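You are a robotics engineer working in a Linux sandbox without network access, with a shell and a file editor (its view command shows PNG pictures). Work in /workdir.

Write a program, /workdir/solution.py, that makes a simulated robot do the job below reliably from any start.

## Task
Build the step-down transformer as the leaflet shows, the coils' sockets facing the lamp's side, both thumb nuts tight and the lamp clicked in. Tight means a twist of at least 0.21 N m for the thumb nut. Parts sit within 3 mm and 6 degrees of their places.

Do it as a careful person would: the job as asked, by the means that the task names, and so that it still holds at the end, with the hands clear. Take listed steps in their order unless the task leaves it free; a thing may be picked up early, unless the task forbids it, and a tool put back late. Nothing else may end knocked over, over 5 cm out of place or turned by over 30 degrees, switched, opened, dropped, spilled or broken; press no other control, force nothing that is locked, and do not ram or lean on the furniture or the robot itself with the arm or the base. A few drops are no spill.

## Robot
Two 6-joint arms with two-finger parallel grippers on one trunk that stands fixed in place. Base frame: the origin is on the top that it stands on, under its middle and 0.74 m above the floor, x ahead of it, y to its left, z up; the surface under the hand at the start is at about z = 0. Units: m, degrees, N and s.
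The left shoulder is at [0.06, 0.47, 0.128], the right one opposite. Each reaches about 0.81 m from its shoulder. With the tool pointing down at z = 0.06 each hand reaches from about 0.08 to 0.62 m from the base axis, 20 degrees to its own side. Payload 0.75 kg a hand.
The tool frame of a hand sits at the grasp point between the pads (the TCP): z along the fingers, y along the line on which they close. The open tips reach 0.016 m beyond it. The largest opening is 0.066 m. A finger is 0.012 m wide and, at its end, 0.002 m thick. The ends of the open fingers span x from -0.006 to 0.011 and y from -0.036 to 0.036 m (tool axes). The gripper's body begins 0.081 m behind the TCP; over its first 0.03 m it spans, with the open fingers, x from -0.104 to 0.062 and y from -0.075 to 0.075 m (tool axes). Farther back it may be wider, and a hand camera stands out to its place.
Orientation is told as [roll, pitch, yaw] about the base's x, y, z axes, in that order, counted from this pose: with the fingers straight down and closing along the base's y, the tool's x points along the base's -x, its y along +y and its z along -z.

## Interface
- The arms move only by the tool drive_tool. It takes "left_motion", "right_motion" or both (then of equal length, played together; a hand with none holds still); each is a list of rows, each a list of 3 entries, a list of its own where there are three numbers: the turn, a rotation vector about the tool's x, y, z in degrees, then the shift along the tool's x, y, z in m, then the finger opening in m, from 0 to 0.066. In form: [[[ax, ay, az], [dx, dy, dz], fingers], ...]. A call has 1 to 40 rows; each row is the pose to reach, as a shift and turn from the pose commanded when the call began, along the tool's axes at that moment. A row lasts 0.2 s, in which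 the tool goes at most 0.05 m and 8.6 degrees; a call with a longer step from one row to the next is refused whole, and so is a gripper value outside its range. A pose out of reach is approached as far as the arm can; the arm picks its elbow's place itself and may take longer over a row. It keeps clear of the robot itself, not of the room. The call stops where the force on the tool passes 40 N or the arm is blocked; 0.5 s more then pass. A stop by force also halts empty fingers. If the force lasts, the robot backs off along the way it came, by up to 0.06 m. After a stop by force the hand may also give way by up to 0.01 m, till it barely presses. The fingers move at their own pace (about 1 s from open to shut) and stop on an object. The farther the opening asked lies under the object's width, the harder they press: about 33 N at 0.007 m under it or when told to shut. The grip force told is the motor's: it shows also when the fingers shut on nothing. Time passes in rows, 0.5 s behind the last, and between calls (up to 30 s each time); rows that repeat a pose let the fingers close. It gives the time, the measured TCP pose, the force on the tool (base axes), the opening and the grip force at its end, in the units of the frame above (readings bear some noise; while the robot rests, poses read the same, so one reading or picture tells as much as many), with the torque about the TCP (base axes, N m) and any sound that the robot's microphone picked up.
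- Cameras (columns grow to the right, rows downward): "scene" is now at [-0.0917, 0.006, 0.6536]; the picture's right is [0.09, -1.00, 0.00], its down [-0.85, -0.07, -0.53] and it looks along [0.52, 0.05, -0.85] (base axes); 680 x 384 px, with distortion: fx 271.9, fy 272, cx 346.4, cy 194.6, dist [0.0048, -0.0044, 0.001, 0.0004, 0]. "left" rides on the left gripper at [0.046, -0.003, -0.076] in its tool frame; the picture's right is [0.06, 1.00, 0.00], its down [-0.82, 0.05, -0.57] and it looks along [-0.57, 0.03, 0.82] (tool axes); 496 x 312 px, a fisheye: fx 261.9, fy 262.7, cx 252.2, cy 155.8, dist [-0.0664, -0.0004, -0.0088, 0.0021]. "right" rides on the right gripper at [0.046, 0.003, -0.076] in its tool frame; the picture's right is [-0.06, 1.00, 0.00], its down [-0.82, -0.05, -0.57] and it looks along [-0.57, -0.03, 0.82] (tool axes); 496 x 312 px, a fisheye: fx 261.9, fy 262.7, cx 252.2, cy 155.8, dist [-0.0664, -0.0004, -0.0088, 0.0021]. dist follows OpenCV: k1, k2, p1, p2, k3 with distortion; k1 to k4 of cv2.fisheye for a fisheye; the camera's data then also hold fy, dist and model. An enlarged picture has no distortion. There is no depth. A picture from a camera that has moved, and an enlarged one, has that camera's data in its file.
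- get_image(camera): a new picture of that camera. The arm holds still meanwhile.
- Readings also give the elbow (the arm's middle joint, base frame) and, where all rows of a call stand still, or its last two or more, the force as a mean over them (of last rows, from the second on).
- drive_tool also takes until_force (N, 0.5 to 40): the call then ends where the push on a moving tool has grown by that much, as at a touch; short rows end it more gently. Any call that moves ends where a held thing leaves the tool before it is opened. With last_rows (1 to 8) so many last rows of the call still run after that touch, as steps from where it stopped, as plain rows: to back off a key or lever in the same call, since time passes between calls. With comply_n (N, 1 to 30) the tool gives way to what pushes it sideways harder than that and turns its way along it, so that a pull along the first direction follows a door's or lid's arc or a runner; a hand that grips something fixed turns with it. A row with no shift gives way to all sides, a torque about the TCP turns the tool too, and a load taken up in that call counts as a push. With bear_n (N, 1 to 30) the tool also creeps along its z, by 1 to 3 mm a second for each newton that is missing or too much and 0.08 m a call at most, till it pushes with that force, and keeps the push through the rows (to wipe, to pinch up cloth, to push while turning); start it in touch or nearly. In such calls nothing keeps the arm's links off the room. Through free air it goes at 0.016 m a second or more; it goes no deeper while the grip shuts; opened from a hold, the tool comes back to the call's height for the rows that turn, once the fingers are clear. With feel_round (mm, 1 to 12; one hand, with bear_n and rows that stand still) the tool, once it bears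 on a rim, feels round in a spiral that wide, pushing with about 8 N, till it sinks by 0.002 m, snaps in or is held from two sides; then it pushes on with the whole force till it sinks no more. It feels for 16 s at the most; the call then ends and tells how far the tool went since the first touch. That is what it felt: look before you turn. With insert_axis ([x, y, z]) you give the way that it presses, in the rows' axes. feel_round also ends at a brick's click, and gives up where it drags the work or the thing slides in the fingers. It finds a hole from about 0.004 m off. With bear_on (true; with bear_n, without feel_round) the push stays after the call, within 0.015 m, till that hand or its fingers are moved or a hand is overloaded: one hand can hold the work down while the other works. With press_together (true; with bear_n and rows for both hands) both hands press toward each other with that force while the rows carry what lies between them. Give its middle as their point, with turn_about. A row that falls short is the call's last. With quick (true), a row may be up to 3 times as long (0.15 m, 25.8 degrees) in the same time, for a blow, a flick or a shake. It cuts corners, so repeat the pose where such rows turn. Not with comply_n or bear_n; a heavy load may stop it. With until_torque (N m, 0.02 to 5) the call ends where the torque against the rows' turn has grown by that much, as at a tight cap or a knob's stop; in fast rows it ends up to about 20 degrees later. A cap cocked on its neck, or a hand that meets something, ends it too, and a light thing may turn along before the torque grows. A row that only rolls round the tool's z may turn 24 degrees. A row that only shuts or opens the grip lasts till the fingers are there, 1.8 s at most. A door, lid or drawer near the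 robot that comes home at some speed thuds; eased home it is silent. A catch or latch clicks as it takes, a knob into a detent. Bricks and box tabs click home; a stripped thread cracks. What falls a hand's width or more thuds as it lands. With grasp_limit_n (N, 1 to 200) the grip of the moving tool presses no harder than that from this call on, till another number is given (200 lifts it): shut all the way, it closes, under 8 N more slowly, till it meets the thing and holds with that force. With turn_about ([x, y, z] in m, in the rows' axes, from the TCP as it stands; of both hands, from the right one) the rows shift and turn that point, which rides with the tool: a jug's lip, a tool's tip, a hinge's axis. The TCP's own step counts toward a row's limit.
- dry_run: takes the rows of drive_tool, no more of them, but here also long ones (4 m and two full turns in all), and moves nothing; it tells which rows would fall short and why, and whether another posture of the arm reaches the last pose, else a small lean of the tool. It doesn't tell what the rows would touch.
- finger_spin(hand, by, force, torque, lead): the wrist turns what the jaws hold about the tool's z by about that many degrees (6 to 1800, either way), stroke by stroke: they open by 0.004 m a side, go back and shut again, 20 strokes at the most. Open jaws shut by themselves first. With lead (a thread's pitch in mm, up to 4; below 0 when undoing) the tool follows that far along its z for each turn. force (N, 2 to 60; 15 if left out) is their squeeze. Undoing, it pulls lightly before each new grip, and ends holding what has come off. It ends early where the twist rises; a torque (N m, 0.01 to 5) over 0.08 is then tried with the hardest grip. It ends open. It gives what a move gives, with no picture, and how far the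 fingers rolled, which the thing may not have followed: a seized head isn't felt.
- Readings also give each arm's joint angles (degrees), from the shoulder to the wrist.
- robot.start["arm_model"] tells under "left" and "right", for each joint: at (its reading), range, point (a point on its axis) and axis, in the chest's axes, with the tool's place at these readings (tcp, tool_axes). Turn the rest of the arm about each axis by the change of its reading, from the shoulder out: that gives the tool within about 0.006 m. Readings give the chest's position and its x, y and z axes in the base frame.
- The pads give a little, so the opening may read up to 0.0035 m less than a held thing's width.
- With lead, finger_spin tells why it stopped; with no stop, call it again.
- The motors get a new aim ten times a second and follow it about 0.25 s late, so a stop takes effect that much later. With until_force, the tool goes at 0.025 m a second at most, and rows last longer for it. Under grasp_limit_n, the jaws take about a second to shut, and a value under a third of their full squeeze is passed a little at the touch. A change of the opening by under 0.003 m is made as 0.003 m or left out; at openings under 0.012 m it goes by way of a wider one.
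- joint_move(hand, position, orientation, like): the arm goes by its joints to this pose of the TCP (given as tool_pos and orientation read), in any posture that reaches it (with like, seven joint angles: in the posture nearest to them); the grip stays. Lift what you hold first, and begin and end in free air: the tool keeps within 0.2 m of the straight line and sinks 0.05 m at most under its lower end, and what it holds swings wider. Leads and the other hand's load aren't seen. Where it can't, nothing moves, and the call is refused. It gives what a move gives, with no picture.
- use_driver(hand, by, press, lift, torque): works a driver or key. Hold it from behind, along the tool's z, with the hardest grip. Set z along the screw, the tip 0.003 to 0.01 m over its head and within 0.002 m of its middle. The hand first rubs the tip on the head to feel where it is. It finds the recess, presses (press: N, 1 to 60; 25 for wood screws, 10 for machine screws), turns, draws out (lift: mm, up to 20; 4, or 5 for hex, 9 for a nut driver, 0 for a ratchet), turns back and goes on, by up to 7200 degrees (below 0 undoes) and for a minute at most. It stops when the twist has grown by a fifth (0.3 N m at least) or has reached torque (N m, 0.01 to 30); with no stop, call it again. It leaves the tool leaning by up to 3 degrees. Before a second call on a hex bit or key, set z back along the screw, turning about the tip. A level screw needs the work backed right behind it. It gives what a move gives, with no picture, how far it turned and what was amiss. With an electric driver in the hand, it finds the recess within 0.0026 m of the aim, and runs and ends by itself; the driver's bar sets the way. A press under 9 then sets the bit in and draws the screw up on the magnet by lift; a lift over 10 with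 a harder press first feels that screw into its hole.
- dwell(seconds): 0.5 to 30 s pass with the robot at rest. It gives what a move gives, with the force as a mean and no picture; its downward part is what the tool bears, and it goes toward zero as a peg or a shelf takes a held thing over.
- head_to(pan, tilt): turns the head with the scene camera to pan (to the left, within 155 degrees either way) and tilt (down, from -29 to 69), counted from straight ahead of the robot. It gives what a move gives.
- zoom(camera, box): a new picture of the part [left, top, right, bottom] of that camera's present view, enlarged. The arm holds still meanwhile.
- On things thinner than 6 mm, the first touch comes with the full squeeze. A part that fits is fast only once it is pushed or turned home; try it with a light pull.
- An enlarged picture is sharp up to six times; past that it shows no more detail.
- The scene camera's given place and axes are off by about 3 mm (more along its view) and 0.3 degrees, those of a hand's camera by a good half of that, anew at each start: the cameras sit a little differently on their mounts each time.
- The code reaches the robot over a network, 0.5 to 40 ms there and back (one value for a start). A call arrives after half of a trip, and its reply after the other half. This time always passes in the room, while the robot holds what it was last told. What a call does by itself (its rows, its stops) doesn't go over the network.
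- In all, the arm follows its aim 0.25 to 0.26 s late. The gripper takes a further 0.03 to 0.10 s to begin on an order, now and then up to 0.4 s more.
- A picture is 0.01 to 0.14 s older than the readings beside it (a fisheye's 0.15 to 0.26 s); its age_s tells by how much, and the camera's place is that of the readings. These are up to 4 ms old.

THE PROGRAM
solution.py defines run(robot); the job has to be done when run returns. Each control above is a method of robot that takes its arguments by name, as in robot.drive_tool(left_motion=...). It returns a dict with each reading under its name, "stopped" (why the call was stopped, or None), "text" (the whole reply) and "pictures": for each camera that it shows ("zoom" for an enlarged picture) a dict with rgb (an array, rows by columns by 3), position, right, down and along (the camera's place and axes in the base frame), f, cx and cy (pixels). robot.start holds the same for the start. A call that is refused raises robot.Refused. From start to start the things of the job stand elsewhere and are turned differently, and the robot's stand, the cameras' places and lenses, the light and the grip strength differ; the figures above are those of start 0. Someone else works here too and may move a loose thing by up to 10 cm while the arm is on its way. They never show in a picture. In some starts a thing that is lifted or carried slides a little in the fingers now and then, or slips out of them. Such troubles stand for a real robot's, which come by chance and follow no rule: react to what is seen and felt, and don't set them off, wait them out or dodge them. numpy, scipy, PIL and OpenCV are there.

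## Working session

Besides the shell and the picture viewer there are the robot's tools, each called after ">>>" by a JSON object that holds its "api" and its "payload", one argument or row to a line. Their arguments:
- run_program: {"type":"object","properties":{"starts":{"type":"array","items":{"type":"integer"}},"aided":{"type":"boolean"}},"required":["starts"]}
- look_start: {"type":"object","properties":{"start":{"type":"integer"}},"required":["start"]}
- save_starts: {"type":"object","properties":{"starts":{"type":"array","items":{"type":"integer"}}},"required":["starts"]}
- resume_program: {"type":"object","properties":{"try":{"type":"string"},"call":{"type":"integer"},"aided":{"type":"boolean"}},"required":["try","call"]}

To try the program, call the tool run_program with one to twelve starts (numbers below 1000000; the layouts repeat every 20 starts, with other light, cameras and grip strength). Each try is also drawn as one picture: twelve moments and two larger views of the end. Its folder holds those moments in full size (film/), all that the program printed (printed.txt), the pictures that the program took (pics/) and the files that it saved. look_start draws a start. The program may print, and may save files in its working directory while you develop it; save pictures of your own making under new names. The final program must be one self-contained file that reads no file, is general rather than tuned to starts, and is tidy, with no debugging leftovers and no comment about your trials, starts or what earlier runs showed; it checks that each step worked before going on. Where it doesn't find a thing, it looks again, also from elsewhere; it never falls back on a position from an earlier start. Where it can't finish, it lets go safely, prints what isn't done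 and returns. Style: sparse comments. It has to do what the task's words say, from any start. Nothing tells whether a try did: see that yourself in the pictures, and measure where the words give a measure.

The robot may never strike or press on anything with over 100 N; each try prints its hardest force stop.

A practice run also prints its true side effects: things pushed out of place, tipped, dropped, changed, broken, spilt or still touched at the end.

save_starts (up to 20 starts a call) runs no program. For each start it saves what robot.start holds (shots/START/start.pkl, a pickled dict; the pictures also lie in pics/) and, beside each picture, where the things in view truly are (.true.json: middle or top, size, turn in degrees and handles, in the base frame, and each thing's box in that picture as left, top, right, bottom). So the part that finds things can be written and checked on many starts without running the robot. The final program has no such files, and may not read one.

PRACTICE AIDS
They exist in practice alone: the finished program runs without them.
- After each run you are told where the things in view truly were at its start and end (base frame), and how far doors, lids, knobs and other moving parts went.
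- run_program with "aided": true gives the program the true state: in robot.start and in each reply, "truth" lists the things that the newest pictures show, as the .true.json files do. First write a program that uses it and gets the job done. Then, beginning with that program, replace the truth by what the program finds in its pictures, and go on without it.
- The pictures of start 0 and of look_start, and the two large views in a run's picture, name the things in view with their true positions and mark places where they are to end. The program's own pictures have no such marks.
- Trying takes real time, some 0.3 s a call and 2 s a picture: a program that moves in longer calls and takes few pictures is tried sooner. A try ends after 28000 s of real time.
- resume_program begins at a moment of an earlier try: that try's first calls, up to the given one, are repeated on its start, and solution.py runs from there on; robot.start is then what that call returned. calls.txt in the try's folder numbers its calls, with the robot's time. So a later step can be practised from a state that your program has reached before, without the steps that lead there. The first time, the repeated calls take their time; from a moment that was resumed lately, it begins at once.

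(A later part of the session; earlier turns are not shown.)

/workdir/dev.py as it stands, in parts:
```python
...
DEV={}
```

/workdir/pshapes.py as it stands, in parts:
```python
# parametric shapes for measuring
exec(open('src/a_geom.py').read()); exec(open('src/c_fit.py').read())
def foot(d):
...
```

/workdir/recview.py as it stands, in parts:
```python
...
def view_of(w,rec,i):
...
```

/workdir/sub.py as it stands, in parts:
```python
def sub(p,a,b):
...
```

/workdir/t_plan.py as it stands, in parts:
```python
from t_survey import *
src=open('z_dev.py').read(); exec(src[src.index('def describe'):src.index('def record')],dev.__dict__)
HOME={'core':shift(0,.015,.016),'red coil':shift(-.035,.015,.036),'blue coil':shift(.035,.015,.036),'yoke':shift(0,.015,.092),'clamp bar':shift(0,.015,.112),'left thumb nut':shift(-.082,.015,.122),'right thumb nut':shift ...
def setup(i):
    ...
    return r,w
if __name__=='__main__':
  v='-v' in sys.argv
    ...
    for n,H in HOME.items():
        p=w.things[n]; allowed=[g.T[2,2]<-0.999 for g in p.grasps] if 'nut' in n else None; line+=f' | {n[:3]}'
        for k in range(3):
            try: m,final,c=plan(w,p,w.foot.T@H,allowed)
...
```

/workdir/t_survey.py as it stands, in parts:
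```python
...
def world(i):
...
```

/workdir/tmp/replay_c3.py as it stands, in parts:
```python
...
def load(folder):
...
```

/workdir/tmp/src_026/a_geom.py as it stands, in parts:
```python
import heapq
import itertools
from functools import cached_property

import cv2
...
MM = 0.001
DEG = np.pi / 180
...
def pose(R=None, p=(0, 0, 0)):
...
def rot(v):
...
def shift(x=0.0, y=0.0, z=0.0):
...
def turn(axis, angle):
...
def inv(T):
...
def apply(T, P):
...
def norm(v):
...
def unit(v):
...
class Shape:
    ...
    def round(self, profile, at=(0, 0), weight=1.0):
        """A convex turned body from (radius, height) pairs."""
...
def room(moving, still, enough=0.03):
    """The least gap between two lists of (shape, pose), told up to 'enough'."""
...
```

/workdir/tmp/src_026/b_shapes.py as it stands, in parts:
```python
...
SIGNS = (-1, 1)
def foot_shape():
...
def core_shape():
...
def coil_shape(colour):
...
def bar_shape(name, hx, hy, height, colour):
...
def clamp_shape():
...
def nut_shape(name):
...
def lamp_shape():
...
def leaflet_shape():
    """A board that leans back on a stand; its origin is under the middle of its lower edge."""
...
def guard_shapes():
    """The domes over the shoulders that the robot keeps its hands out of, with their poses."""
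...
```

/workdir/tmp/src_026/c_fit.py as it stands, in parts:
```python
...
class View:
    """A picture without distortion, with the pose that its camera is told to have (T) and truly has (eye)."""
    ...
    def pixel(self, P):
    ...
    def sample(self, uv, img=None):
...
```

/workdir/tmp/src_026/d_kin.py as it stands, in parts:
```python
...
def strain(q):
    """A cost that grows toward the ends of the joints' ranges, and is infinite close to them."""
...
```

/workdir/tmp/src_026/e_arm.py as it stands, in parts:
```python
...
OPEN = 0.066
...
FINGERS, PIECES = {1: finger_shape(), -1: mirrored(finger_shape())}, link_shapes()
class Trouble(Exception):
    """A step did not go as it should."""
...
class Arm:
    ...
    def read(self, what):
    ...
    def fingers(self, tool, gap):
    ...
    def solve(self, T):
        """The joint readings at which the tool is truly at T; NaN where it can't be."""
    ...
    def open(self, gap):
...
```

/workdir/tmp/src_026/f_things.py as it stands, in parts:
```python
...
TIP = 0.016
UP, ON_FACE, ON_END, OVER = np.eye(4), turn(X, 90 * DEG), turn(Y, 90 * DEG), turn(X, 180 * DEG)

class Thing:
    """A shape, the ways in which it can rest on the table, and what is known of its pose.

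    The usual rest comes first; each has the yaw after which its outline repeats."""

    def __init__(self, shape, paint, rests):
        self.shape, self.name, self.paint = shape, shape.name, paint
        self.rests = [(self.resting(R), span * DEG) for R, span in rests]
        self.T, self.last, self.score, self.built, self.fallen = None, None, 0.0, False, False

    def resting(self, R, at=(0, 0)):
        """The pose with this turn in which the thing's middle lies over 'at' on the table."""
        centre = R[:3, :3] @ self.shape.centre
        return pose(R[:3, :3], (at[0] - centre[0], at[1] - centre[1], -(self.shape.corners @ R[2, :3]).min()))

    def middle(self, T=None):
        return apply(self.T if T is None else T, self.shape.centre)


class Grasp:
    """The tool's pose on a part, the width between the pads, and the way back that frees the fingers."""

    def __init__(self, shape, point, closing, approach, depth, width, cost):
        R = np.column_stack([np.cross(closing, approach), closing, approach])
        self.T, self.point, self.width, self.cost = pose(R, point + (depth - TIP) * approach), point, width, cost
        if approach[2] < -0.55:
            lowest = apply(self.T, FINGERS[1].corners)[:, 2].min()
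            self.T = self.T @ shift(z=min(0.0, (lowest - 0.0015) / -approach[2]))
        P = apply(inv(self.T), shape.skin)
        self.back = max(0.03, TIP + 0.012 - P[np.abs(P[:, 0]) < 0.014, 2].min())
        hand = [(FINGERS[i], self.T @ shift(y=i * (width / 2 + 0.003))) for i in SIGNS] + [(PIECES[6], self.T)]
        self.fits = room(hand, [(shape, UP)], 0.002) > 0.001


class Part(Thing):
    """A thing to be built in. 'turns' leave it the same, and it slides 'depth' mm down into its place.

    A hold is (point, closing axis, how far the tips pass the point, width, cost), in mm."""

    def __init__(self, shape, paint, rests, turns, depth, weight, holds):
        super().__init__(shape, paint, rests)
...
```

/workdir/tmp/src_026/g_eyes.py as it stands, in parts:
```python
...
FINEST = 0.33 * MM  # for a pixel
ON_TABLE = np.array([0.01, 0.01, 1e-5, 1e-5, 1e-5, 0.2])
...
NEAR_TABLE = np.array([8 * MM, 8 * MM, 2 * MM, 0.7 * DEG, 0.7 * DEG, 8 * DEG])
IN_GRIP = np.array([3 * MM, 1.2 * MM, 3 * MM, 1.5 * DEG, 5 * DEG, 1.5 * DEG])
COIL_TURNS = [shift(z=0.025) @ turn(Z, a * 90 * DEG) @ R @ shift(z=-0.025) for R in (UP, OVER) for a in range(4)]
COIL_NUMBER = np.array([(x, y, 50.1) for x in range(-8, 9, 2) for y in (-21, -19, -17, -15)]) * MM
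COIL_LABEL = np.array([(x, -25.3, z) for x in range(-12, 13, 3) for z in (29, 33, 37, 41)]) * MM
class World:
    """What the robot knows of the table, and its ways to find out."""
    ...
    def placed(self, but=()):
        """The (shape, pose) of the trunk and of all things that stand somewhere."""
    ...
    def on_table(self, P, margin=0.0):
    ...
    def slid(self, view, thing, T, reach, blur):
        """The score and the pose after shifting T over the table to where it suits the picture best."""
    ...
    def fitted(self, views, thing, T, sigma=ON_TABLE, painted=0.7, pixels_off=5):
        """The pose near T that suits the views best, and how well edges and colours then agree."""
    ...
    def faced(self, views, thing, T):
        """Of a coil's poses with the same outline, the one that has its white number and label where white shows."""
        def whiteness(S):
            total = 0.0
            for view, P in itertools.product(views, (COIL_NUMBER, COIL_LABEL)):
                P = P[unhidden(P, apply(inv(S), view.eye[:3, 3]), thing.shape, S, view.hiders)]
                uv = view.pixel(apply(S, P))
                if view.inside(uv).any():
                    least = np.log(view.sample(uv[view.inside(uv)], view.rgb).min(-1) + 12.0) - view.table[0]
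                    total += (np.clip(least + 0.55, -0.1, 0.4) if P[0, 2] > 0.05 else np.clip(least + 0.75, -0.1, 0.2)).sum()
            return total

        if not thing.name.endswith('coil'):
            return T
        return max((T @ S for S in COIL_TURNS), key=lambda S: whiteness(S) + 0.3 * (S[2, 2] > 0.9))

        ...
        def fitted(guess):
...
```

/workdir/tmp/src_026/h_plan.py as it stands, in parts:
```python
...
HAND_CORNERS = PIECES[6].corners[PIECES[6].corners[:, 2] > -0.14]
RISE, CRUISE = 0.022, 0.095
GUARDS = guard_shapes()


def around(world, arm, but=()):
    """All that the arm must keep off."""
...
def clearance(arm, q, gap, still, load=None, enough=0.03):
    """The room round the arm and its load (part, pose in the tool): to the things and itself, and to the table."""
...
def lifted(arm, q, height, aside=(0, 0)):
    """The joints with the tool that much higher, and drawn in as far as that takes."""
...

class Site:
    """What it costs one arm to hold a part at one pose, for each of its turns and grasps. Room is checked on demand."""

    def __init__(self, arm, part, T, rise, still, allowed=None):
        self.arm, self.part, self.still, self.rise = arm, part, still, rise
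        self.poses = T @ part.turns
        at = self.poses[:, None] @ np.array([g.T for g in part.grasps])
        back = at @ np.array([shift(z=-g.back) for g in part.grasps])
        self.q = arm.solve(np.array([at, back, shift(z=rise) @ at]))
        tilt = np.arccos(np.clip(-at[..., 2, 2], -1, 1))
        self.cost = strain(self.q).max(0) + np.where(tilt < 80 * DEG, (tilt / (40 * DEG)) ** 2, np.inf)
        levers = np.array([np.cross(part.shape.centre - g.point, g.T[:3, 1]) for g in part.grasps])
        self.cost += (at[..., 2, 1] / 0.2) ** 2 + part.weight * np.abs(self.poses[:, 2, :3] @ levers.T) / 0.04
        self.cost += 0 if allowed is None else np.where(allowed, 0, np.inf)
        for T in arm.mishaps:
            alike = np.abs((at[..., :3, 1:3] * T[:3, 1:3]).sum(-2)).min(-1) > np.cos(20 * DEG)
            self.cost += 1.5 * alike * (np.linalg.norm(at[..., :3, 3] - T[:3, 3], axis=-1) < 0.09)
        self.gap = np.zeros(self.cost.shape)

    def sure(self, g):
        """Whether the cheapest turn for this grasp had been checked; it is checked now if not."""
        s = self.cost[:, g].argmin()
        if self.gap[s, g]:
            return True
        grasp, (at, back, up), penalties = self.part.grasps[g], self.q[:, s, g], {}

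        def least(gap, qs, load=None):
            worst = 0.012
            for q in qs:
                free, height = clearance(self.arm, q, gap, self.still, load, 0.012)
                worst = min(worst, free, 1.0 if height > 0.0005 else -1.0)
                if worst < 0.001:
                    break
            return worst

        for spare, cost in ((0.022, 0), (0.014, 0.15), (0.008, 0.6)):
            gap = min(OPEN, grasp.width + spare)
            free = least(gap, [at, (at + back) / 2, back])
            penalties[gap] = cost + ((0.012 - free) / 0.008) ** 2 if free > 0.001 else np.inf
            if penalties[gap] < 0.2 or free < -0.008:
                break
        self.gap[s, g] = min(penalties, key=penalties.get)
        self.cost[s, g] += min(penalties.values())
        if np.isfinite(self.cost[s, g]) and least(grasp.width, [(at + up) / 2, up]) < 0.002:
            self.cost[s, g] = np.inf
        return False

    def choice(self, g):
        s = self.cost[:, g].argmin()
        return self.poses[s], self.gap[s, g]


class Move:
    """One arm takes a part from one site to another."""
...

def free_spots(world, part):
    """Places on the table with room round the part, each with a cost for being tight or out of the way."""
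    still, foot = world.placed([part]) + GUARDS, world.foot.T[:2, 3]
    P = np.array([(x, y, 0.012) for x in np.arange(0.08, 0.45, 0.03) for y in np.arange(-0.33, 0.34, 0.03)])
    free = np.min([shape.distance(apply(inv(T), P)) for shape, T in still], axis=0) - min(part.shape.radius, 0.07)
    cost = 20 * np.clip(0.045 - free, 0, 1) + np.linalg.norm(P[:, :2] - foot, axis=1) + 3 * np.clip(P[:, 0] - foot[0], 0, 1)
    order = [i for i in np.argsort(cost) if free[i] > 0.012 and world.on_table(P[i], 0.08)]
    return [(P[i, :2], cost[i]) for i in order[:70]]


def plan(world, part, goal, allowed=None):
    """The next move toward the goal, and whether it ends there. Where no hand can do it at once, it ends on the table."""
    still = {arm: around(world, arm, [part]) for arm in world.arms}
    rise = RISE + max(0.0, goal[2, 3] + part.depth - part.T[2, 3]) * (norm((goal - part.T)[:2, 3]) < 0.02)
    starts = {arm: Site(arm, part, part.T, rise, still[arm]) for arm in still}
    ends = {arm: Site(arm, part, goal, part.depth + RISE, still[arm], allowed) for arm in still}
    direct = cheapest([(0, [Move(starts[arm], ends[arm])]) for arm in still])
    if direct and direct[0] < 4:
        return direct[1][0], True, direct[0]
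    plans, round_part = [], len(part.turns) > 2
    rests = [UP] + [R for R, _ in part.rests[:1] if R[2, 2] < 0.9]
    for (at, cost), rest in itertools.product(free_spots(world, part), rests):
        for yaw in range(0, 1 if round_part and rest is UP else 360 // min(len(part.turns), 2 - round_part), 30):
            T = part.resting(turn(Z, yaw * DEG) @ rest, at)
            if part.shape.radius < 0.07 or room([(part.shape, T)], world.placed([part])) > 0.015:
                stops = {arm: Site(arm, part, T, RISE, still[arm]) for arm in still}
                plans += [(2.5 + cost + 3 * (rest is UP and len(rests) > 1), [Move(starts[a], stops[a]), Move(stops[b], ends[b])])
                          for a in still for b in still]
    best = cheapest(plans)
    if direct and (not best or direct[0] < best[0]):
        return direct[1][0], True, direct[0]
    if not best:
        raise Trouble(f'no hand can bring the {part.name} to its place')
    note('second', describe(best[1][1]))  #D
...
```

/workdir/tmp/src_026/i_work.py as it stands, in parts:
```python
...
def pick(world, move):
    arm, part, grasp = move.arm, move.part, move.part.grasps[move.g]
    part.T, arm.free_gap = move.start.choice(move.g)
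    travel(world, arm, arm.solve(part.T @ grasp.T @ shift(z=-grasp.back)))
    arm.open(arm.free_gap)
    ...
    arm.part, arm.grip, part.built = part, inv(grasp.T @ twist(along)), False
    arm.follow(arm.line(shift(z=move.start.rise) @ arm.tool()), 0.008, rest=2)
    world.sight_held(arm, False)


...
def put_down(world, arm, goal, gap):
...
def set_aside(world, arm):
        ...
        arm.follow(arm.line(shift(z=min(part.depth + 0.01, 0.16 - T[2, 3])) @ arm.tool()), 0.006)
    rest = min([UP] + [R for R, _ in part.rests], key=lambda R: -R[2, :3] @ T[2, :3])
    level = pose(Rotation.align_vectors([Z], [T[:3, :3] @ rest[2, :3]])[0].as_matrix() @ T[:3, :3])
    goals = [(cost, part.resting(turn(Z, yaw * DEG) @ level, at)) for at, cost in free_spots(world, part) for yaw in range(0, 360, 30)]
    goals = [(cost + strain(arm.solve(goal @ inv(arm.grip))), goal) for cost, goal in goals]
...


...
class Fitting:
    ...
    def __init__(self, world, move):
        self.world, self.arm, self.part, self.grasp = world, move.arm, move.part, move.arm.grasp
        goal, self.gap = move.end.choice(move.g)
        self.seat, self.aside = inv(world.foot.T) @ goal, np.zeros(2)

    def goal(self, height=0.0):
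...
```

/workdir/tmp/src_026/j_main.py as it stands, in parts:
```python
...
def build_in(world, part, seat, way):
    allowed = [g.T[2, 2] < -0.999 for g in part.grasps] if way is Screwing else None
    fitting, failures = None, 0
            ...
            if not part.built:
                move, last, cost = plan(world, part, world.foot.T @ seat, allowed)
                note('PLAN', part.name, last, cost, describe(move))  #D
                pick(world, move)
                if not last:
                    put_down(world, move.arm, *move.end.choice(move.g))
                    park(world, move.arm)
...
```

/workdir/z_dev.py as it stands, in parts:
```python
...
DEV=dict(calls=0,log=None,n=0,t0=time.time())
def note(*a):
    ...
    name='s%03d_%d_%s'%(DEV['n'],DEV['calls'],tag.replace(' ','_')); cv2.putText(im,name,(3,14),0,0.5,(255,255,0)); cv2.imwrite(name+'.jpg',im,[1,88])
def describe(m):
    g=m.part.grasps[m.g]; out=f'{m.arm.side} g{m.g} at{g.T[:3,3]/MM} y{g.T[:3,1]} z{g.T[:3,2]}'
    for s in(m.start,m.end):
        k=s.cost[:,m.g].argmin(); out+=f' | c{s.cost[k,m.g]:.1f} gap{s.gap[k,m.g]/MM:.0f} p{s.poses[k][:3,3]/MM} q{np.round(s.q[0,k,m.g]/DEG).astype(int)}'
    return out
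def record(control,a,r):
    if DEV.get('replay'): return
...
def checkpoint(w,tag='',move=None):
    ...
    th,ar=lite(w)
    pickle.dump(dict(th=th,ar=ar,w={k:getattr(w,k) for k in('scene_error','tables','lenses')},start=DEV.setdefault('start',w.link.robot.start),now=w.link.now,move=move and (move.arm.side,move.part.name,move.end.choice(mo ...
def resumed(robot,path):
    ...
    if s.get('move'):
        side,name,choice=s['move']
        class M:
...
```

```bash
cd /workdir && cat > tmp/edit1.py <<'EOF'
from sub import sub
s=open('src/h_plan.py').read()
i=s.index('class Site:'); j=s.index('def free_spots'); k=s.index('def plan(')
site='''class Site:
    """What it costs to hold a part at one pose, for each of its turns and each (arm, grasp). Room is checked on demand."""

    def __init__(self, part, T, rise, still, allowed=True):
        self.part, self.rise, self.still, self.poses, self.gaps = part, rise, still, T @ part.turns, {}
        at = self.poses[:, None] @ np.array([g.T for g in part.grasps])
        tilt, lean = np.arccos(np.clip(-at[..., 2, 2], -1, 1)), at[..., 2, 1]
        swing = np.abs(self.poses[:, 2, :3] @ np.array([g.lever for g in part.grasps]).T)
        own = (tilt / (40 * DEG)) ** 2 + (lean / 0.2) ** 2 + part.weight * swing / 0.04
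        ok = (tilt < 80 * DEG) & (np.abs(lean) < 0.4) & ((at[..., 2, :3] @ HAND_CORNERS.T).min(-1) + at[..., 2, 3] > 0.006) & allowed
        at, back = at[ok], np.array([g.back for g in part.grasps])[np.nonzero(ok)[1]]
        costs = np.full((len(still),) + ok.shape, np.inf)
        for cost, arm in zip(costs, still):
            cost[ok] = own[ok] + strain(arm.solve(self.tools(at, back))).max(0)
            for S in arm.mishaps:
                alike = np.abs((at[:, :3, 1:3] * S[:3, 1:3]).sum(-2)).min(-1) > np.cos(20 * DEG)
                cost[ok] += 1.5 * alike * (np.linalg.norm(at[:, :3, 3] - S[:3, 3], axis=-1) < 0.09)
        self.cost = np.hstack(costs)

    def tools(self, at, back):
        """The tool's poses at the grasp, drawn back from it, and lifted."""
        return np.array([at, at @ (np.eye(4) - np.multiply.outer(back, np.outer(UP[2], UP[3]))), shift(z=self.rise) @ at])

    def hold(self, k):
        return list(self.still)[k // len(self.part.grasps)], self.part.grasps[k % len(self.part.grasps)]

    def sure(self, k):
        """Whether the cheapest turn for this hold had been checked; it is checked now if not."""
        s, (arm, grasp) = self.cost[:, k].argmin(), self.hold(k)
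        if (s, k) in self.gaps:
            return True
        (at, back, up), penalties = arm.solve(self.tools(self.poses[s] @ grasp.T, grasp.back)), {}

        def least(gap, qs):
            worst = 0.012
            for q in qs:
                free, height = clearance(arm, q, gap, self.still[arm], None, 0.012)
                worst = min(worst, free, 1.0 if height > 0.0005 else -1.0)
                if worst < 0.001:
                    break
            return worst

        for spare, cost in ((0.022, 0), (0.014, 0.15), (0.008, 0.6)):
            gap = min(OPEN, grasp.width + spare)
            free = least(gap, [at, (at + back) / 2, back])
            penalties[gap] = cost + ((0.012 - free) / 0.008) ** 2 if free > 0.001 else np.inf
            if penalties[gap] < 0.2 or free < -0.008:
                break
        self.gaps[s, k] = min(penalties, key=penalties.get)
        self.cost[s, k] += min(penalties.values())
        if np.isfinite(self.cost[s, k]) and least(grasp.width, [(at + up) / 2, up]) < 0.002:
            self.cost[s, k] = np.inf
        return False

    def choice(self, k):
        """The part's pose and the fingers' opening for this hold."""
        s = self.cost[:, k].argmin()
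        return self.poses[s], self.gaps[s, k]


def cheapest(start, end, stops=(), tolls=(), most=1):
    """The cost and the first move of the cheapest way from site to site, of so many moves at most, on which all has room."""
    sites, tolls = [start, end] + list(stops), np.r_[np.inf, 0, tolls]
    costs = np.array([site.cost.min(0) for site in sites], np.float32)
    own = np.tile([g.cost for g in start.part.grasps], len(start.still))
    while True:
        onward = [np.where(np.arange(len(sites)) == 1, 0, np.inf)]
        held = [own + costs[1]]
        for _ in range(most - 1):
            onward.append(np.minimum(onward[0], tolls + (costs + held[-1]).min(1)))
            held.append(own + (costs + onward[-1][:, None]).min(0))
        total, here, legs = (costs[0] + held[-1]).min(), 0, []
        if np.isinf(total):
            return total, None
        while here != 1:
            k = (costs[here] + held.pop()).argmin()
            there = (costs[:, k] + onward.pop()).argmin()
            legs, here = legs + [(here, k), (there, k)], there
        for i, k in legs:
            if not sites[i].sure(k):
                costs[i, k] = sites[i].cost[:, k].min()
                break
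        else:
            i, k = legs[1]
            note('legs', [(sites[i].hold(k)[0].side[0], k % len(start.part.grasps), sites[i].choice(k)[0][:3, 3] / MM, sites[i].choice(k)[0][2, :3], float(costs[i, k])) for i, k in legs])  #D
            return total, Move(start.part, *start.hold(k), start.rise, *start.choice(k), *sites[i].choice(k), i == 1)


'''
plan='''def plan(world, part, goal, allowed=True):
    """The next move toward the goal. Where no hand can do it at once, the move ends on the table."""
    still = {arm: around(world, arm, [part]) for arm in world.arms}
    rise = RISE + max(0.0, goal[2, 3] + part.depth - part.T[2, 3]) * (norm((goal - part.T)[:2, 3]) < 0.02)
    start, end = Site(part, part.T, rise, still), Site(part, goal, part.depth + RISE, still, allowed)
    cost, move = cheapest(start, end)
    if cost > 4:
        stops, tolls = [], []
        rests = [R for R in part.stances if R[2, 2] > part.T[2, 2] - 0.5]
        for (at, toll), rest in itertools.product(free_spots(world, part)[:90 // len(rests)], rests):
            for yaw in range(0, 360 // (len(part.turns) if abs(rest[2, 2]) > 0.9 else 1), 30):
                T = part.resting(turn(Z, yaw * DEG) @ rest, at)
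                if part.shape.radius < 0.07 or room([(part.shape, T)], world.placed([part])) > 0.015:
                    stops.append(Site(part, T, RISE, still))
                    tolls.append(2.5 + toll + 3 * (rest is not part.stances[0]))
        cost, move = cheapest(start, end, stops, tolls, 2 if len(rests) == 1 else 5)
    if move is None:
        raise Trouble(f'no hand can bring the {part.name} to its place')
    note('PLAN', part.name, move.last, float(cost), describe(move))  #D
    return move
'''
s=s[:i]+site+s[j:k]+plan
s=s.replace("GUARDS = guard_shapes()\n","GUARDS = guard_shapes()\nMove = namedtuple('Move', 'part arm grasp rise start start_gap end end_gap last')\n")
s=s.replace("for i in order[:70]]","for i in order]")
open('src/h_plan.py','w').write(s)
sub('src/a_geom.py','import heapq\nimport itertools\n','import itertools\nfrom collections import namedtuple\n')

s=open('src/f_things.py').read()
s=s[:s.index('class Thing:')]+'''class Thing:
    """A shape, the ways in which it can rest on the table, and what is known of its pose.

    The usual rest comes first; each has the yaw after which its outline repeats. 'twins' leave the outline the same."""

    def __init__(self, shape, paint, rests, twins=(UP,)):
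        self.shape, self.name, self.paint = shape, shape.name, paint
        self.rests = [(self.resting(R), span * DEG) for R, span in rests]
        self.twins = [shift(*shape.centre) @ R @ shift(*-shape.centre) for R in twins]
        stances = [self.resting(R @ S) for R, _ in rests for S in twins]
        self.stances = [R for i, R in enumerate(stances) if all(R[2, :3] @ S[2, :3] < 0.9 for S in stances[:i])]
        self.T, self.last, self.score, self.built, self.fallen = None, None, 0.0, False, False

    def resting(self, R, at=(0, 0)):
        """The pose with this turn in which the thing's middle lies over 'at' on the table."""
        centre = R[:3, :3] @ self.shape.centre
        return pose(R[:3, :3], (at[0] - centre[0], at[1] - centre[1], -(self.shape.corners @ R[2, :3]).min()))

    def middle(self, T=None):
        return apply(self.T if T is None else T, self.shape.centre)


class Grasp:
    """The tool's pose on a part, the width between the pads, and the way back that frees the fingers."""

    def __init__(self, shape, point, closing, approach, depth, width, cost):
        R = np.column_stack([np.cross(closing, approach), closing, approach])
        self.T, self.width, self.cost = pose(R, point + (depth - TIP) * approach), width, cost
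        self.lever = np.cross(shape.centre - point, closing)
        for down in (i * axis for i in SIGNS for axis in (X, Y, Z) if i * axis @ approach > 0.55):
            over = (shape.corners @ down).max() - (apply(self.T, FINGERS[1].corners) @ down).max()
            self.T = self.T @ shift(z=min(0.0, (over - 0.0015) / (down @ approach)))
        P = apply(inv(self.T), shape.skin)
        self.back = max(0.03, TIP + 0.012 - P[np.abs(P[:, 0]) < 0.014, 2].min())
        hand = [(FINGERS[i], self.T @ shift(y=i * (width / 2 + 0.003))) for i in SIGNS] + [(PIECES[6], self.T)]
        self.fits = room(hand, [(shape, UP)], 0.002) > 0.001


class Part(Thing):
    """A thing to be built in. 'turns' leave it the same, and it slides 'depth' mm down into its place.

    A hold is (point, closing axis, how far the tips pass the point, width, cost), in mm."""

    def __init__(self, shape, paint, rests, twins, turns, depth, weight, holds):
        super().__init__(shape, paint, rests, twins)
        self.turns, self.depth, self.weight, self.holds = np.array(turns), depth * MM, weight, holds
        self.done = False

    @cached_property
    def grasps(self):
        angles = [a for a in np.arange(0, 360, 7.5) if a % 15 == 0 or 30 < a % 90 < 60]
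        found = [Grasp(self.shape, np.array(point) * MM, i * axis, rot(axis * a * DEG) @ -(X if axis is Z else Z), depth * MM, width * MM, cost)
                 for point, axis, depth, width, cost in self.holds for i in SIGNS for a in angles]
        return [g for g in found if g.fits]


def the_things():
    half, round_about = [UP, turn(Z, np.pi)], [turn(Z, a * DEG) for a in range(0, 360, 15)]
    coil_rests, coil_twins = [(UP, 90), (ON_END, 180)], [turn(Z, a * 90 * DEG) @ R for R in (UP, OVER) for a in range(4)]
    coil_holds = [((0, 0, z), axis, 8, 50, cost + more) for z, cost in ((36, 0), (20, 0.4)) for axis, more in ((Y, 0), (X, 0.6))]
    core_holds = [((i * 35, 0, z), X, 12, 20, cost) for i in SIGNS for z, cost in ((62, 0), (36, 1))]
    core_holds += [((0, 0, 17), Y, 4, 20, 1.5), ((0, 0, 10), Z, 5, 20, 1)]
    yoke_holds = [((x, 0, 11), Y, 7, 20, 0) for x in (0, -15, 15)] + [((0, 0, 10), Z, 7, 20, 0)]
    things = [Thing(foot_shape(), 'teal', [(UP, 360)]), Thing(leaflet_shape(), 'pale', [(UP, 360)]),
              Thing(coil_shape('green'), 'green', coil_rests)]
    things += [Part(coil_shape(colour), colour, coil_rests, coil_twins, [UP], 56, 2, coil_holds) for colour in ('red', 'blue')]
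    things += [Part(lamp_shape(), 'yellow', [(ON_END, 360), (UP, 0)], [UP], round_about, 11, 0.3, [((0, 0, 22), Y, 5, 27, 0)]),
               Part(clamp_shape(), 'alloy', [(UP, 180), (ON_FACE, 180)], [UP], half, 20, 1.3,
                    [((x, 0, 5), Y, 4, 24, 0) for x in (0, -30, 30)]),
               Part(core_shape(), 'steel', [(UP, 180), (ON_FACE, 360), (ON_END, 360), (OVER, 180)], [UP], half, 12, 6, core_holds),
               Part(bar_shape('yoke', 44.8, 9.8, 19.8, 'steel'), 'steel', [(UP, 180), (ON_END, 90)], [UP, ON_FACE], half, 0, 2.8, yoke_holds)]
    things += [Part(nut_shape(f'{n} thumb nut'), 'black', [(UP, 0), (OVER, 0), (ON_END, 360)], [UP], round_about, 10, 0.2,
                    [((0, 0, 11.5), Y, 6.5, 29.3, 0)]) for n in ('left', 'right')]
    return {thing.name: thing for thing in things}
'''
open('src/f_things.py','w').write(s)

sub('src/i_work.py',"""    arm, part, grasp = move.arm, move.part, move.part.grasps[move.g]
    part.T, arm.free_gap = move.start.choice(move.g)
""","""    arm, part, grasp = move.arm, move.part, move.grasp
    part.T, arm.free_gap = move.start, move.start_gap
""")
sub('src/i_work.py',"move.start.rise","move.rise")
sub('src/i_work.py',"""move.part, move.arm.grasp
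        goal, self.gap = move.end.choice(move.g)
        self.seat, self.aside = inv(world.foot.T) @ goal, np.zeros(2)""","""move.part, move.grasp
        self.seat, self.gap, self.aside = inv(world.foot.T) @ move.end, move.end_gap, np.zeros(2)""")
sub('src/i_work.py',"rest = min([UP] + [R for R, _ in part.rests], key=lambda R: -R[2, :3] @ T[2, :3])","rest = max(part.stances, key=lambda R: R[2, :3] @ T[2, :3])")
sub('src/i_work.py',"for at, cost in free_spots(world, part) for yaw","for at, cost in free_spots(world, part)[:70] for yaw")
sub('src/j_main.py',"if way is Screwing else None","if way is Screwing else True")
sub('src/j_main.py',"""                move, last, cost = plan(world, part, world.foot.T @ seat, allowed)
                note('PLAN', part.name, last, cost, describe(move))  #D
                pick(world, move)
                if not last:
                    put_down(world, move.arm, *move.end.choice(move.g))""","""                move = plan(world, part, world.foot.T @ seat, allowed)
                pick(world, move)
                if not move.last:
                    put_down(world, move.arm, move.end, move.end_gap)""")
sub('src/g_eyes.py',"COIL_TURNS = [shift(z=0.025) @ turn(Z, a * 90 * DEG) @ R @ shift(z=-0.025) for R in (UP, OVER) for a in range(4)]\n","")
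sub('src/g_eyes.py',"for S in COIL_TURNS)","for S in thing.twins)")
s=open('z_dev.py').read()
i=s.index('def describe'); j=s.index('def record')
s=s[:i]+'''def describe(m):
    g=m.grasp; out=f'{m.arm.side} g{m.part.grasps.index(g)} at{g.T[:3,3]/MM} y{g.T[:3,1]} z{g.T[:3,2]}'
    for T,gap in((m.start,m.start_gap),(m.end,m.end_gap)):
        out+=f' | gap{gap/MM:.0f} p{T[:3,3]/MM} q{np.round(m.arm.solve(T@g.T)/DEG).astype(int)}'
    return out
'''+s[j:]
s=s.replace("move=move and (move.arm.side,move.part.name,move.end.choice(move.g))","move=move and (move.arm.side,move.part.name,tuple(move[3:]))")
i=s.index("        side,name,choice=s['move']")
s=s[:i]+'''        side,name,rest=s['move']; arm=w.arms[side=='right']; DEV['move']=Move(w.things[name],arm,arm.grasp,*rest)
    return w
'''
open('z_dev.py','w').write(s)
s=open('t_plan.py').read()
s=s.replace("if 'nut' in n else None","if 'nut' in n else True")
i=s.index("        for k in range(3):")
s=s[:i]+'''        line+=chain_of(w,p,H,allowed)
        p.T=w.foot.T@H
    print(line,'%.0fs'%(time.time()-t0),flush=True)
'''
s=s.replace("if __name__","""def chain_of(w,p,H,allowed):
    line=''; got=[]; old=dev.note
    def spy(*a):
        if a[0]=='PLAN': got.append(a[3])
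        old(*a)
    dev.note=spy
    for k in range(7):
        try: m=plan(w,p,w.foot.T@H,allowed)
        except Trouble as e: line+=' FAIL'; break
        tl=[np.degrees(np.arccos(np.clip(-(T@m.grasp.T)[2,2],-1,1))) for T in(m.start,m.end)]
        line+=f' {m.arm.side[0].upper()}{got[-1]:.1f}'+('/%.0f'%max(tl) if max(tl)>1 else ''); p.T=m.end
        if m.last: break
    else: line+=' LOOP'
    dev.note=old
    return line
if __name__""")
open('t_plan.py','w').write(s)
EOF
./py tmp/edit1.py && (./py t_plan.py 0 1 2 3 4 5 6 7 8 9 > tmp/plan_a.txt 2>&1 & ./py t_plan.py 10 11 12 13 14 15 16 17 18 19 > tmp/plan_b.txt 2>&1; wait; cat tmp/plan_a.txt tmp/plan_b.txt)
```

```text
 0 | cor L1.4/15 | red L0.0 | blu R0.2 | yok R0.5/15 | cla L0.0 | lef L0.0 | rig R0.0 | lam L3.0/52 3s
 1 | cor L1.4/15 | red L0.0 | blu R0.4/15 | yok L0.5/15 | cla L0.0 | lef L0.1 | rig R1.2 | lam R2.7/45 3s
 2 | cor R1.4/15 | red L0.6/15 | blu R0.0 | yok R0.5 | cla L1.1/30 | lef R2.7 L0.0 | rig R0.0 | lam R3.1/60 3s
 3 | cor L1.4/15 | red L3.5 L0.0 | blu R0.3/15 | yok L0.6/15 | cla L0.0 | lef R2.6 L0.0 | rig R0.0 | lam R2.7/45 4s
 4 | cor L1.7/15 | red R3.2/15 R0.2 | blu R0.0 | yok R0.1 | cla L1.1/30 | lef R2.7 L0.0 | rig R0.0 | lam R2.7/45 3s
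 5 | cor L1.4/15 | red R0.3/15 | blu R0.0 | yok R0.1 | cla L0.0 | lef R2.6 L0.0 | rig R0.0 | lam R2.7/45 3s
 6 | cor L1.4/15 | red L0.0 | blu R0.0 | yok R0.1 | cla L0.4/15 | lef R3.6/15 L0.0 | rig R0.0 | lam R6.6/15 R2.9/45 8s
 7 | cor L1.4/15 | red L0.0 | blu R0.2 | yok L0.1 | cla L0.0 | lef R2.6 L0.0 | rig R0.0 | lam R5.4 L2.7/45 6s
 8 | cor L1.4/15 | red L0.0 | blu R0.8/15 | yok L0.1 | cla L0.0 | lef R2.8 L0.0 | rig R0.0 | lam L6.5/15 L2.7/45 7s
 9 | cor L1.4/15 | red L0.0 | blu R0.2 | yok R0.5/15 | cla L0.1 | lef R2.6 L0.0 | rig R0.0 | lam R2.7/45 3s
10 | cor L1.4/15 | red L0.1 | blu L0.2 | yok L0.1 | cla L0.0 | lef R2.6 L0.0 | rig R0.0 | lam R5.6 R2.9/45 8s
11 | cor L1.4/15 | red L0.0 | blu L0.2 | yok R0.5/15 | cla L0.0 | lef R2.6 L0.0 | rig R0.0 | lam R2.9/53 2s
12 | cor L1.5/15 | red L0.3/15 | blu R0.0 | yok R0.1 | cla R0.3/15 | lef R2.7 L0.0 | rig R0.0 | lam R2.8/45 3s
13 | cor L1.4/15 | red R1.2/15 | blu R0.2 | yok R0.5/15 | cla L0.0 | lef L0.0 | rig R0.0 | lam R2.9/53 3s
14 | cor R1.4/15 | red L0.8/15 | blu R0.0 | yok R0.1 | cla L1.1/30 | lef R2.7 L0.0 | rig R0.0 | lam R2.7/45 4s
15 | cor L1.4/15 | red L0.0 | blu R0.0 | yok R0.1 | cla L0.0 | lef R2.7 L0.0 | rig R0.0 | lam L4.2/53 3s
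16 | cor L1.4/15 | red L0.0 | blu R0.4/15 | yok L0.1 | cla L0.3/15 | lef R2.7 L0.0 | rig R1.2 | lam L5.4 L2.7/45 6s
17 | cor R1.4/15 | red L0.6/15 | blu R0.0 | yok R0.3 | cla L1.1/30 | lef R2.7 L0.0 | rig R0.0 | lam R2.8/45 3s
18 | cor L1.4/15 | red L0.0 | blu R0.3/15 | yok R0.5/15 | cla L0.0 | lef R2.7 L0.0 | rig R0.0 | lam L2.9/53 2s
19 | cor L1.4/15 | red L0.0 | blu R0.3/15 | yok R0.5/15 | cla L0.0 | lef R2.6 L0.0 | rig R0.0 | lam R4.4/60 2s
```

```bash
cd /workdir && cat > t_fall.py <<'EOF'
from t_plan import *
v='-v' in sys.argv
if not v: dev.note=lambda *a:None
names=[a for a in sys.argv[1:] if not a.isdigit() and a!='-v']
for i in [int(a) for a in sys.argv[1:] if a.isdigit()]:
    r,w=setup(i); rng=np.random.default_rng(i)
    for n,H in HOME.items():
        p=w.things[n]; allowed=[g.T[2,2]<-0.999 for g in p.grasps] if 'nut' in n else True; home=p.middle()[:2]
        if n not in('blue coil','right thumb nut') and (not names or any(x in n for x in names)):
          for R in p.stances:
            while True:
                at=home+rng.normal(0,0.06,2); T=p.resting(turn(Z,rng.uniform(0,7))@R,at)
                if room([(p.shape,T)],w.placed([p]))>0.002 and w.on_table(np.r_[at,0],0.03): break
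            p.T=T; t0=time.time(); free=room([(p.shape,T)],w.placed([p]),0.06)
            print(i,n,np.round(R[2,:3]).astype(int),np.round(at/MM),'room %.0f'%(free/MM),chain_of(w,p,H,allowed),'%.0fs'%(time.time()-t0),flush=True)
        p.T=w.foot.T@H
EOF
(timeout 560 ./py t_fall.py 0 11 > tmp/fall_a.txt 2>&1 & timeout 560 ./py t_fall.py 2 7 > tmp/fall_b.txt 2>&1; wait; cat tmp/fall_a.txt tmp/fall_b.txt)
```

```text
0 core [0 0 1] [250. 312.] room 54  L1.5/15 1s
0 core [0 1 0] [248. 288.] room 58  L4.1/60 1s
0 core [-1  0  0] [320. 377.] room 6  L13.5/53 L3.9/52 1s
0 core [ 0  0 -1] [166. 283.] room 49  R18.4/52 R3.9/53 1s
0 red coil [0 0 1] [436. 141.] room 8  L0.0 0s
0 red coil [ 0  0 -1] [392. 165.] room 5  L12.3/45 L3.4/53 2s
0 red coil [-1  0  0] [388.  13.] room 3  R7.4/53 L0.0 1s
0 red coil [0 1 0] [426. 140.] room 19  L13.9 L6.4/45 L0.0 2s
0 red coil [1 0 0] [434.  43.] room 10  L12.4 L5.8/45 L0.0 2s
0 red coil [ 0 -1  0] [406.  90.] room 22  L13.0 L5.7/52 2s
0 yoke [0 0 1] [ 171. -170.] room 60  R0.5/15 0s
0 yoke [0 1 0] [ 268. -185.] room 48  R11.2/52 R2.8/45 2s
0 yoke [-1  0  0] [ 268. -250.] room 60  R2.9/45 0s
0 clamp bar [0 0 1] [ 60. 181.] room 35  L0.0 0s
0 clamp bar [0 1 0] [ 75. 243.] room 59  FAIL 0s
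0 left thumb nut [0 0 1] [115. 126.] room 42  L0.0 0s
0 left thumb nut [ 0  0 -1] [156. 131.] room 9  L13.5/45 R5.3/52 L0.0 2s
0 left thumb nut [-1  0  0] [-49. 121.] room 54  L6.4/52 L0.0 1s
0 lamp [-1  0  0] [205. 119.] room 8  L5.4 L2.7/45 6s
0 lamp [0 0 1] [199.  75.] room 23  L0.7/15 3s
11 core [0 0 1] [216. 142.] room 41  L1.4/15 1s
11 core [0 1 0] [183.  42.] room 28  R3.9/52 0s
11 core [-1  0  0] [103. 154.] room 50  L11.3/52 L1.4/15 4s
11 core [ 0  0 -1] [205. 101.] room 37  R16.7/52 L3.9/53 2s
11 red coil [0 0 1] [296. 255.] room 60  L0.0 0s
11 red coil [ 0  0 -1] [441. 217.] room 39  L14.7/52 R5.8/45 L0.0 5s
11 red coil [-1  0  0] [410. 274.] room 14  L5.0/60 1s
11 red coil [0 1 0] [420. 294.] room 4  FAIL 1s
11 red coil [1 0 0] [338. 252.] room 43  L5.9/45 L0.0 1s
11 red coil [ 0 -1  0] [453. 154.] room 22  L12.9 L5.7/52 3s
11 yoke [0 0 1] [ 348. -380.] room 60  R0.5/15 0s
11 yoke [0 1 0] [ 430. -320.] room 60  R11.3/60 L2.8/45 3s
11 yoke [-1  0  0] [ 447. -238.] room 60  R5.8/75 1s
11 clamp bar [0 0 1] [157. 193.] room 60  L0.0 0s
11 clamp bar [0 1 0] [136. 167.] room 60  FAIL 0s
11 left thumb nut [0 0 1] [429. -35.] room 9  R4.5/15 L0.0 1s
11 left thumb nut [ 0  0 -1] [443. -61.] room 23  R13.5/45 R5.3/52 L0.0 2s
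11 left thumb nut [-1  0  0] [480. -88.] room 34  R10.9 L5.3/52 L0.0 1s
11 lamp [-1  0  0] [ 488. -195.] room 30  R4.6/60 1s
11 lamp [0 0 1] [ 409. -107.] room 33  R0.7/15 1s
2 core [0 0 1] [208. -23.] room 28  R1.4/15 1s
2 core [0 1 0] [ 51. 116.] room 7  L4.9/60 1s
2 core [-1  0  0] [177.  54.] room 60  L13.3/52 L3.9/53 2s
2 core [ 0  0 -1] [164.  67.] room 60  L15.9/52 L3.9/52 3s
2 red coil [0 0 1] [453.   4.] room 19  R3.7/15 R0.2 1s
2 red coil [ 0  0 -1] [467.  85.] room 31  L12.3/45 L3.4/53 2s
2 red coil [-1  0  0] [481.  -2.] room 13  L10.4/15 L3.4/53 1s
2 red coil [0 1 0] [484.  72.] room 10  L14.0/15 L6.5/45 R0.2 1s
2 red coil [1 0 0] [412.  99.] room 10  L12.5 L5.9/45 R0.2 3s
2 red coil [ 0 -1  0] [463. 104.] room 31  L12.9 L5.7/52 4s
2 yoke [0 0 1] [ 584. -274.] room 13  R0.5/15 0s
2 yoke [0 1 0] [ 563. -354.] room 60  R11.0/45 L2.8/45 2s
2 yoke [-1  0  0] [ 667. -303.] room 60  R9.8/15 L2.8/45 2s
2 clamp bar [0 0 1] [213. 259.] room 48  L1.1/30 0s
2 clamp bar [0 1 0] [303. 310.] room 60  FAIL 0s
2 left thumb nut [0 0 1] [ 110. -212.] room 60  R2.7 L0.0 0s
2 left thumb nut [ 0  0 -1] [ 133. -207.] room 60  L13.5/45 L5.3/52 L0.0 1s
2 left thumb nut [-1  0  0] [ -16. -201.] room 60  R5.3/52 L0.0 1s
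2 lamp [-1  0  0] [ 133. -180.] room 60  R2.7/45 1s
2 lamp [0 0 1] [269. -84.] room 3  R0.7/15 3s
7 core [0 0 1] [415.  87.] room 23  L1.4/15 1s
7 core [0 1 0] [413. 122.] room 4  L11.1/15 R3.9/53 2s
7 core [-1  0  0] [408.  76.] room 15  R11.8/52 L1.4/15 4s
7 core [ 0  0 -1] [404. 110.] room 4  L23.4 L16.0/53 R4.0/53 6s
7 red coil [0 0 1] [184.  49.] room 17  L0.0 0s
7 red coil [ 0  0 -1] [101.  42.] room 12  R12.3/45 L3.4/53 2s
7 red coil [-1  0  0] [124. 116.] room 60  L3.6/45 0s
7 red coil [0 1 0] [144.  71.] room 52  L7.3/45 L0.0 2s
7 red coil [1 0 0] [157. 168.] room 38  L5.9/52 L0.0 1s
7 red coil [ 0 -1  0] [154.  98.] room 54  L6.0/60 1s
7 yoke [0 0 1] [124. -96.] room 50  L0.1 0s
7 yoke [0 1 0] [109.  41.] room 10  L10.9/45 L2.8/45 2s
7 yoke [-1  0  0] [135.  11.] room 60  R4.2/60 2s
7 clamp bar [0 0 1] [245. 264.] room 27  L0.0 0s
7 clamp bar [0 1 0] [105. 285.] room 39  FAIL 0s
7 left thumb nut [0 0 1] [380. -53.] room 10  R3.1/15 L0.0 1s
7 left thumb nut [ 0  0 -1] [ 333. -176.] room 42  R13.5/45 L5.2/52 L0.0 1s
7 left thumb nut [-1  0  0] [ 359. -200.] room 60  R5.3/52 L0.0 1s
7 lamp [-1  0  0] [ 289. -236.] room 60  R3.0/52 1s
7 lamp [0 0 1] [ 260. -237.] room 60  R0.7/15 1s
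```

```bash
cd /workdir && cat bench.py replay.py | head -90
```

```text
"""./py bench.py tag kinds name-regex folders... : reruns single vision steps of recorded tries; log in tmp/bench_tag"""
import sys,os,re,glob,pickle,shutil
from replay import load,Robot
tag,kinds,rx=sys.argv[1:4]; folders=[os.path.abspath(f) for f in sys.argv[4:]]
src=''.join(open(f).read() for f in sorted(glob.glob('src/[a-y]_*.py'))+['z_dev.py'])
out='tmp/bench_'+tag; shutil.rmtree(out,ignore_errors=True); os.makedirs(out); os.chdir(out); open('all.py','w').write(src)
exec(compile(src,'all.py','exec')); DEV.update(replay=True,bench=True)
if os.environ.get('SNAP')!='1': snap=lambda *a,**k:None
def cases(folder):
    with open(folder+'/cases.pkl','rb') as f:
        while True:
            try: yield pickle.load(f)
            except EOFError: return
for folder in folders:
    rec=load(folder); robot=Robot(rec); w=World(robot)
    for c in cases(folder):
        if c['kind'] not in kinds.split(','): continue
        for n,d in c['th'].items(): vars(w.things[n]).update(d)
        for a,d in zip(w.arms,c['ar']): vars(a).update(d); a.part=w.things.get(d['part']); g=d['grasp']; a.grasp=g and w.things[g[0]].grasps[g[1]]
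        vars(w).update(c['w']); robot.i=c['i']; DEV['calls']=c['calls']
        for ctl,a,r in rec[:c['i']]:
            w.link.now.update(r)
            if ctl=='get_image': w.lenses['scene']=r['pictures']['scene']
        args=[w.arms[v=='right'] if k=='arm' else w.things[v] if k=='thing' else v for k,v in c['args']]
        name=([a.name for a in args if isinstance(a,Thing)]+[a.part.name for a in args if isinstance(a,Arm) and a.part]+[''])[0]
        if not re.search(rx,'%s %s %d'%(folder[-10:],name,c['calls'])): continue
        t=time.time(); note('CASE',folder[-10:],c['kind'],name)
        if c['kind']=='sight_held': before=args[0].grip; foot=w.foot.T
        if c['kind']=='sight_part': before=args[1].T
        try: r=getattr(w,c['kind'])(*args,**c['k'])
        except Trouble as e: print(folder[-10:],c['calls'],c['kind'],name,'TROUBLE',e); continue
        res={'sight_part':lambda:(r[0],gap_to(before,r[1])/U),'sight_seated':lambda:(DEV.get('score'),gap_to(args[2],r[1])/U,'drift',args[0].drift/MM),
             'sight_held':lambda:(DEV.get('score'),offset_of(args[0].grip@inv(before))/U,'drift',args[0].drift/MM,args[1])}.get(c['kind'],lambda:(r,))()
        print(folder[-10:],c['calls'],c['kind'][6:],name,*[fmt(x) for x in res],'%.1fs'%(time.time()-t),flush=True)
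"""python3 replay.py runs/NNN_startS main.py : runs the current source on the recorded replies (in tmp/replay)"""
import sys,os,pickle,glob,cv2,numpy as np,shutil
def load(folder):
    out=[]
    with open(folder+'/rec.pkl','rb') as f:
        while True:
            try: c,a,r=pickle.load(f)
            except EOFError: return out
            r['pictures']={k:dict(v,rgb=cv2.imdecode(v['rgb'],-1)) for k,v in r['pictures'].items()}
            out.append((c,a,r))
class End(BaseException): pass
class Robot:
    class Refused(Exception): pass
    def __init__(s,rec): s.rec=rec; s.start=rec[0][2]; s.i=1
    def __getattr__(s,name):
        def call(**a):
            pic=('zoom','get_image')
            if s.i>=len(s.rec): raise End
            if name in pic:
                while s.i<len(s.rec) and s.rec[s.i][0] not in pic: s.i+=1
                if s.i>=len(s.rec): raise End
            elif s.rec[s.i][0] in pic: return dict(s.rec[s.i-1][2],pictures={})
            s.i+=1
            return s.rec[s.i-1][2]
        return call
if __name__=='__main__':
    rec=load(sys.argv[1])
    src=''.join(open(f).read() for f in sorted(glob.glob('src/[a-y]_*.py'))+['z_dev.py']+sys.argv[2:])
    shutil.rmtree('tmp/replay',ignore_errors=True); os.makedirs('tmp/replay'); os.chdir('tmp/replay'); open('all.py','w').write(src)
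    G={}; exec(compile(src,'all.py','exec'),G); G['DEV']['replay']=True
    try: G['run'](Robot(rec))
    except End: print('end of record')
```

```bash
cd /workdir && cat > tmp/stripes.py <<'EOF'
from recview import *
def cases(folder):
    with open(folder+'/cases.pkl','rb') as f:
        while True:
            try: yield pickle.load(f)
            except EOFError: return
ims=[]
for folder in sorted(glob.glob('runs/026_start*')):
    rec=load(folder)
    class Shim: start=rec[0][2]
    w=World(Shim()); seen=set()
    for c in cases(folder):
        if c['kind'] not in('confirm','sight_part') or ('thing','yoke') not in c['args'] or c['kind'] in seen: continue
        seen.add(c['kind'])
        for n,d in c['th'].items(): vars(w.things[n]).update(d)
        for a,d in zip(w.arms,c['ar']): vars(a).update(d); a.part=None
        vars(w).update(c['w']); v=view_of(w,rec,c['i']); p=w.things['yoke']
        d=norm(p.middle()-v.eye[:3,3]); v2=View(rec[c['i']][2]['pictures']['zoom'],d/FINEST); v2.eye,v2.table=v.eye,v.table; v=v2
        T=w.slid(v,p,p.T,0.01,4)[1]; sc,T=w.fitted([v],p,T,NEAR_TABLE if c['kind']=='sight_part' else ON_TABLE,0,11)
        out=[]
        for k in range(4):
            S=T@shift(z=.0099)@turn(X,k*np.pi/2)@shift(z=-.0099); eye=apply(inv(S),v.eye[:3,3]); cos=unit(eye-(0,0,.0198))[2]
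            if cos<0.15: continue
            ys=np.arange(-7.5,7.6,0.25); P=np.array([[(x,y,19.8) for y in ys] for x in np.arange(-40,40,1.)])*MM
            g=np.log(v.sample(v.pixel(apply(S,P)),v.rgb.astype('f4')).mean(-1)+12).reshape(8,10,-1).mean(1)
            g=(g-g.mean(1,keepdims=True))*np.hanning(len(ys))
            per=np.array([1.5,1.8,2,2.2,2.5,3]); A=np.abs(g@np.exp(2j*np.pi*ys[:,None]/per))/15
            out.append('k%d cos%.2f %s'%(k,cos,np.round(1000*np.median(A,0)).astype(int)))
        print(folder[-7:],c['kind'][:7],'%.2f'%sc,'mm/px %.2f'%(d/v.f/MM),*out)
EOF
./py tmp/stripes.py
```

```text
start10 confirm 0.75 mm/px 0.56 k0 cos0.80 [ 2 54 87 65 15  4] k3 cos0.39 [0 0 0 1 1 2]
start10 sight_p 0.89 mm/px 0.33 k0 cos0.92 [ 2 19 30 23  6  3]
start12 confirm 0.68 mm/px 0.52 k0 cos0.81 [ 3 47 76 56 13  4]
start12 sight_p 0.82 mm/px 0.33 k0 cos0.92 [ 2 41 70 54 14  3]
start13 confirm 0.86 mm/px 0.46 k0 cos0.86 [  3  67 109  80  19   3] k3 cos0.44 [1 1 2 2 3 5]
start13 sight_p 0.77 mm/px 0.33 k0 cos0.75 [ 2 39 60 43  9  2]
start14 confirm 0.78 mm/px 0.52 k0 cos0.72 [ 2 29 47 34  7  3]
start14 sight_p 0.91 mm/px 0.33 k0 cos0.92 [ 2 24 43 32  6  3]
start15 confirm 0.84 mm/px 0.52 k0 cos0.79 [ 7 30 48 36 16 25] k3 cos0.44 [1 1 2 2 4 2]
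start15 sight_p 0.82 mm/px 0.33 k0 cos0.93 [ 2 28 47 35  8  3]
start16 confirm 0.69 mm/px 0.39 k0 cos0.95 [ 2 36 59 44 10  2] k3 cos0.28 [0 0 0 0 1 1]
start16 sight_p 0.82 mm/px 0.33 k0 cos0.91 [ 1 17 29 23  6  1]
_start3 confirm 0.67 mm/px 0.48 k0 cos0.74 [ 2 36 58 42  9  3] k3 cos0.64 [1 1 1 1 3 4]
_start3 sight_p 0.86 mm/px 0.33 k0 cos0.99 [ 3 34 54 39 10  3]
_start6 confirm 0.76 mm/px 0.46 k0 cos0.93 [ 2 37 60 44 11  2]
_start6 sight_p 0.91 mm/px 0.33 k0 cos0.92 [ 1 19 33 26  7  1]
_start7 confirm 0.61 mm/px 0.40 k0 cos0.94 [ 3 53 83 61 14  3]
_start7 sight_p 0.78 mm/px 0.33 k0 cos0.90 [ 2 21 33 26  8  2]
_start8 confirm 0.69 mm/px 0.35 k0 cos0.94 [ 3 42 68 49 11  3] k3 cos0.22 [0 0 0 1 1 2]
_start8 sight_p 0.72 mm/px 0.33 k0 cos0.92 [ 2 30 49 36  9  2]
_start9 confirm 0.85 mm/px 0.52 k0 cos0.85 [ 2 44 71 52 13  2]
_start9 sight_p 0.92 mm/px 0.33 k0 cos0.99 [ 1 16 25 19  6  1]
```

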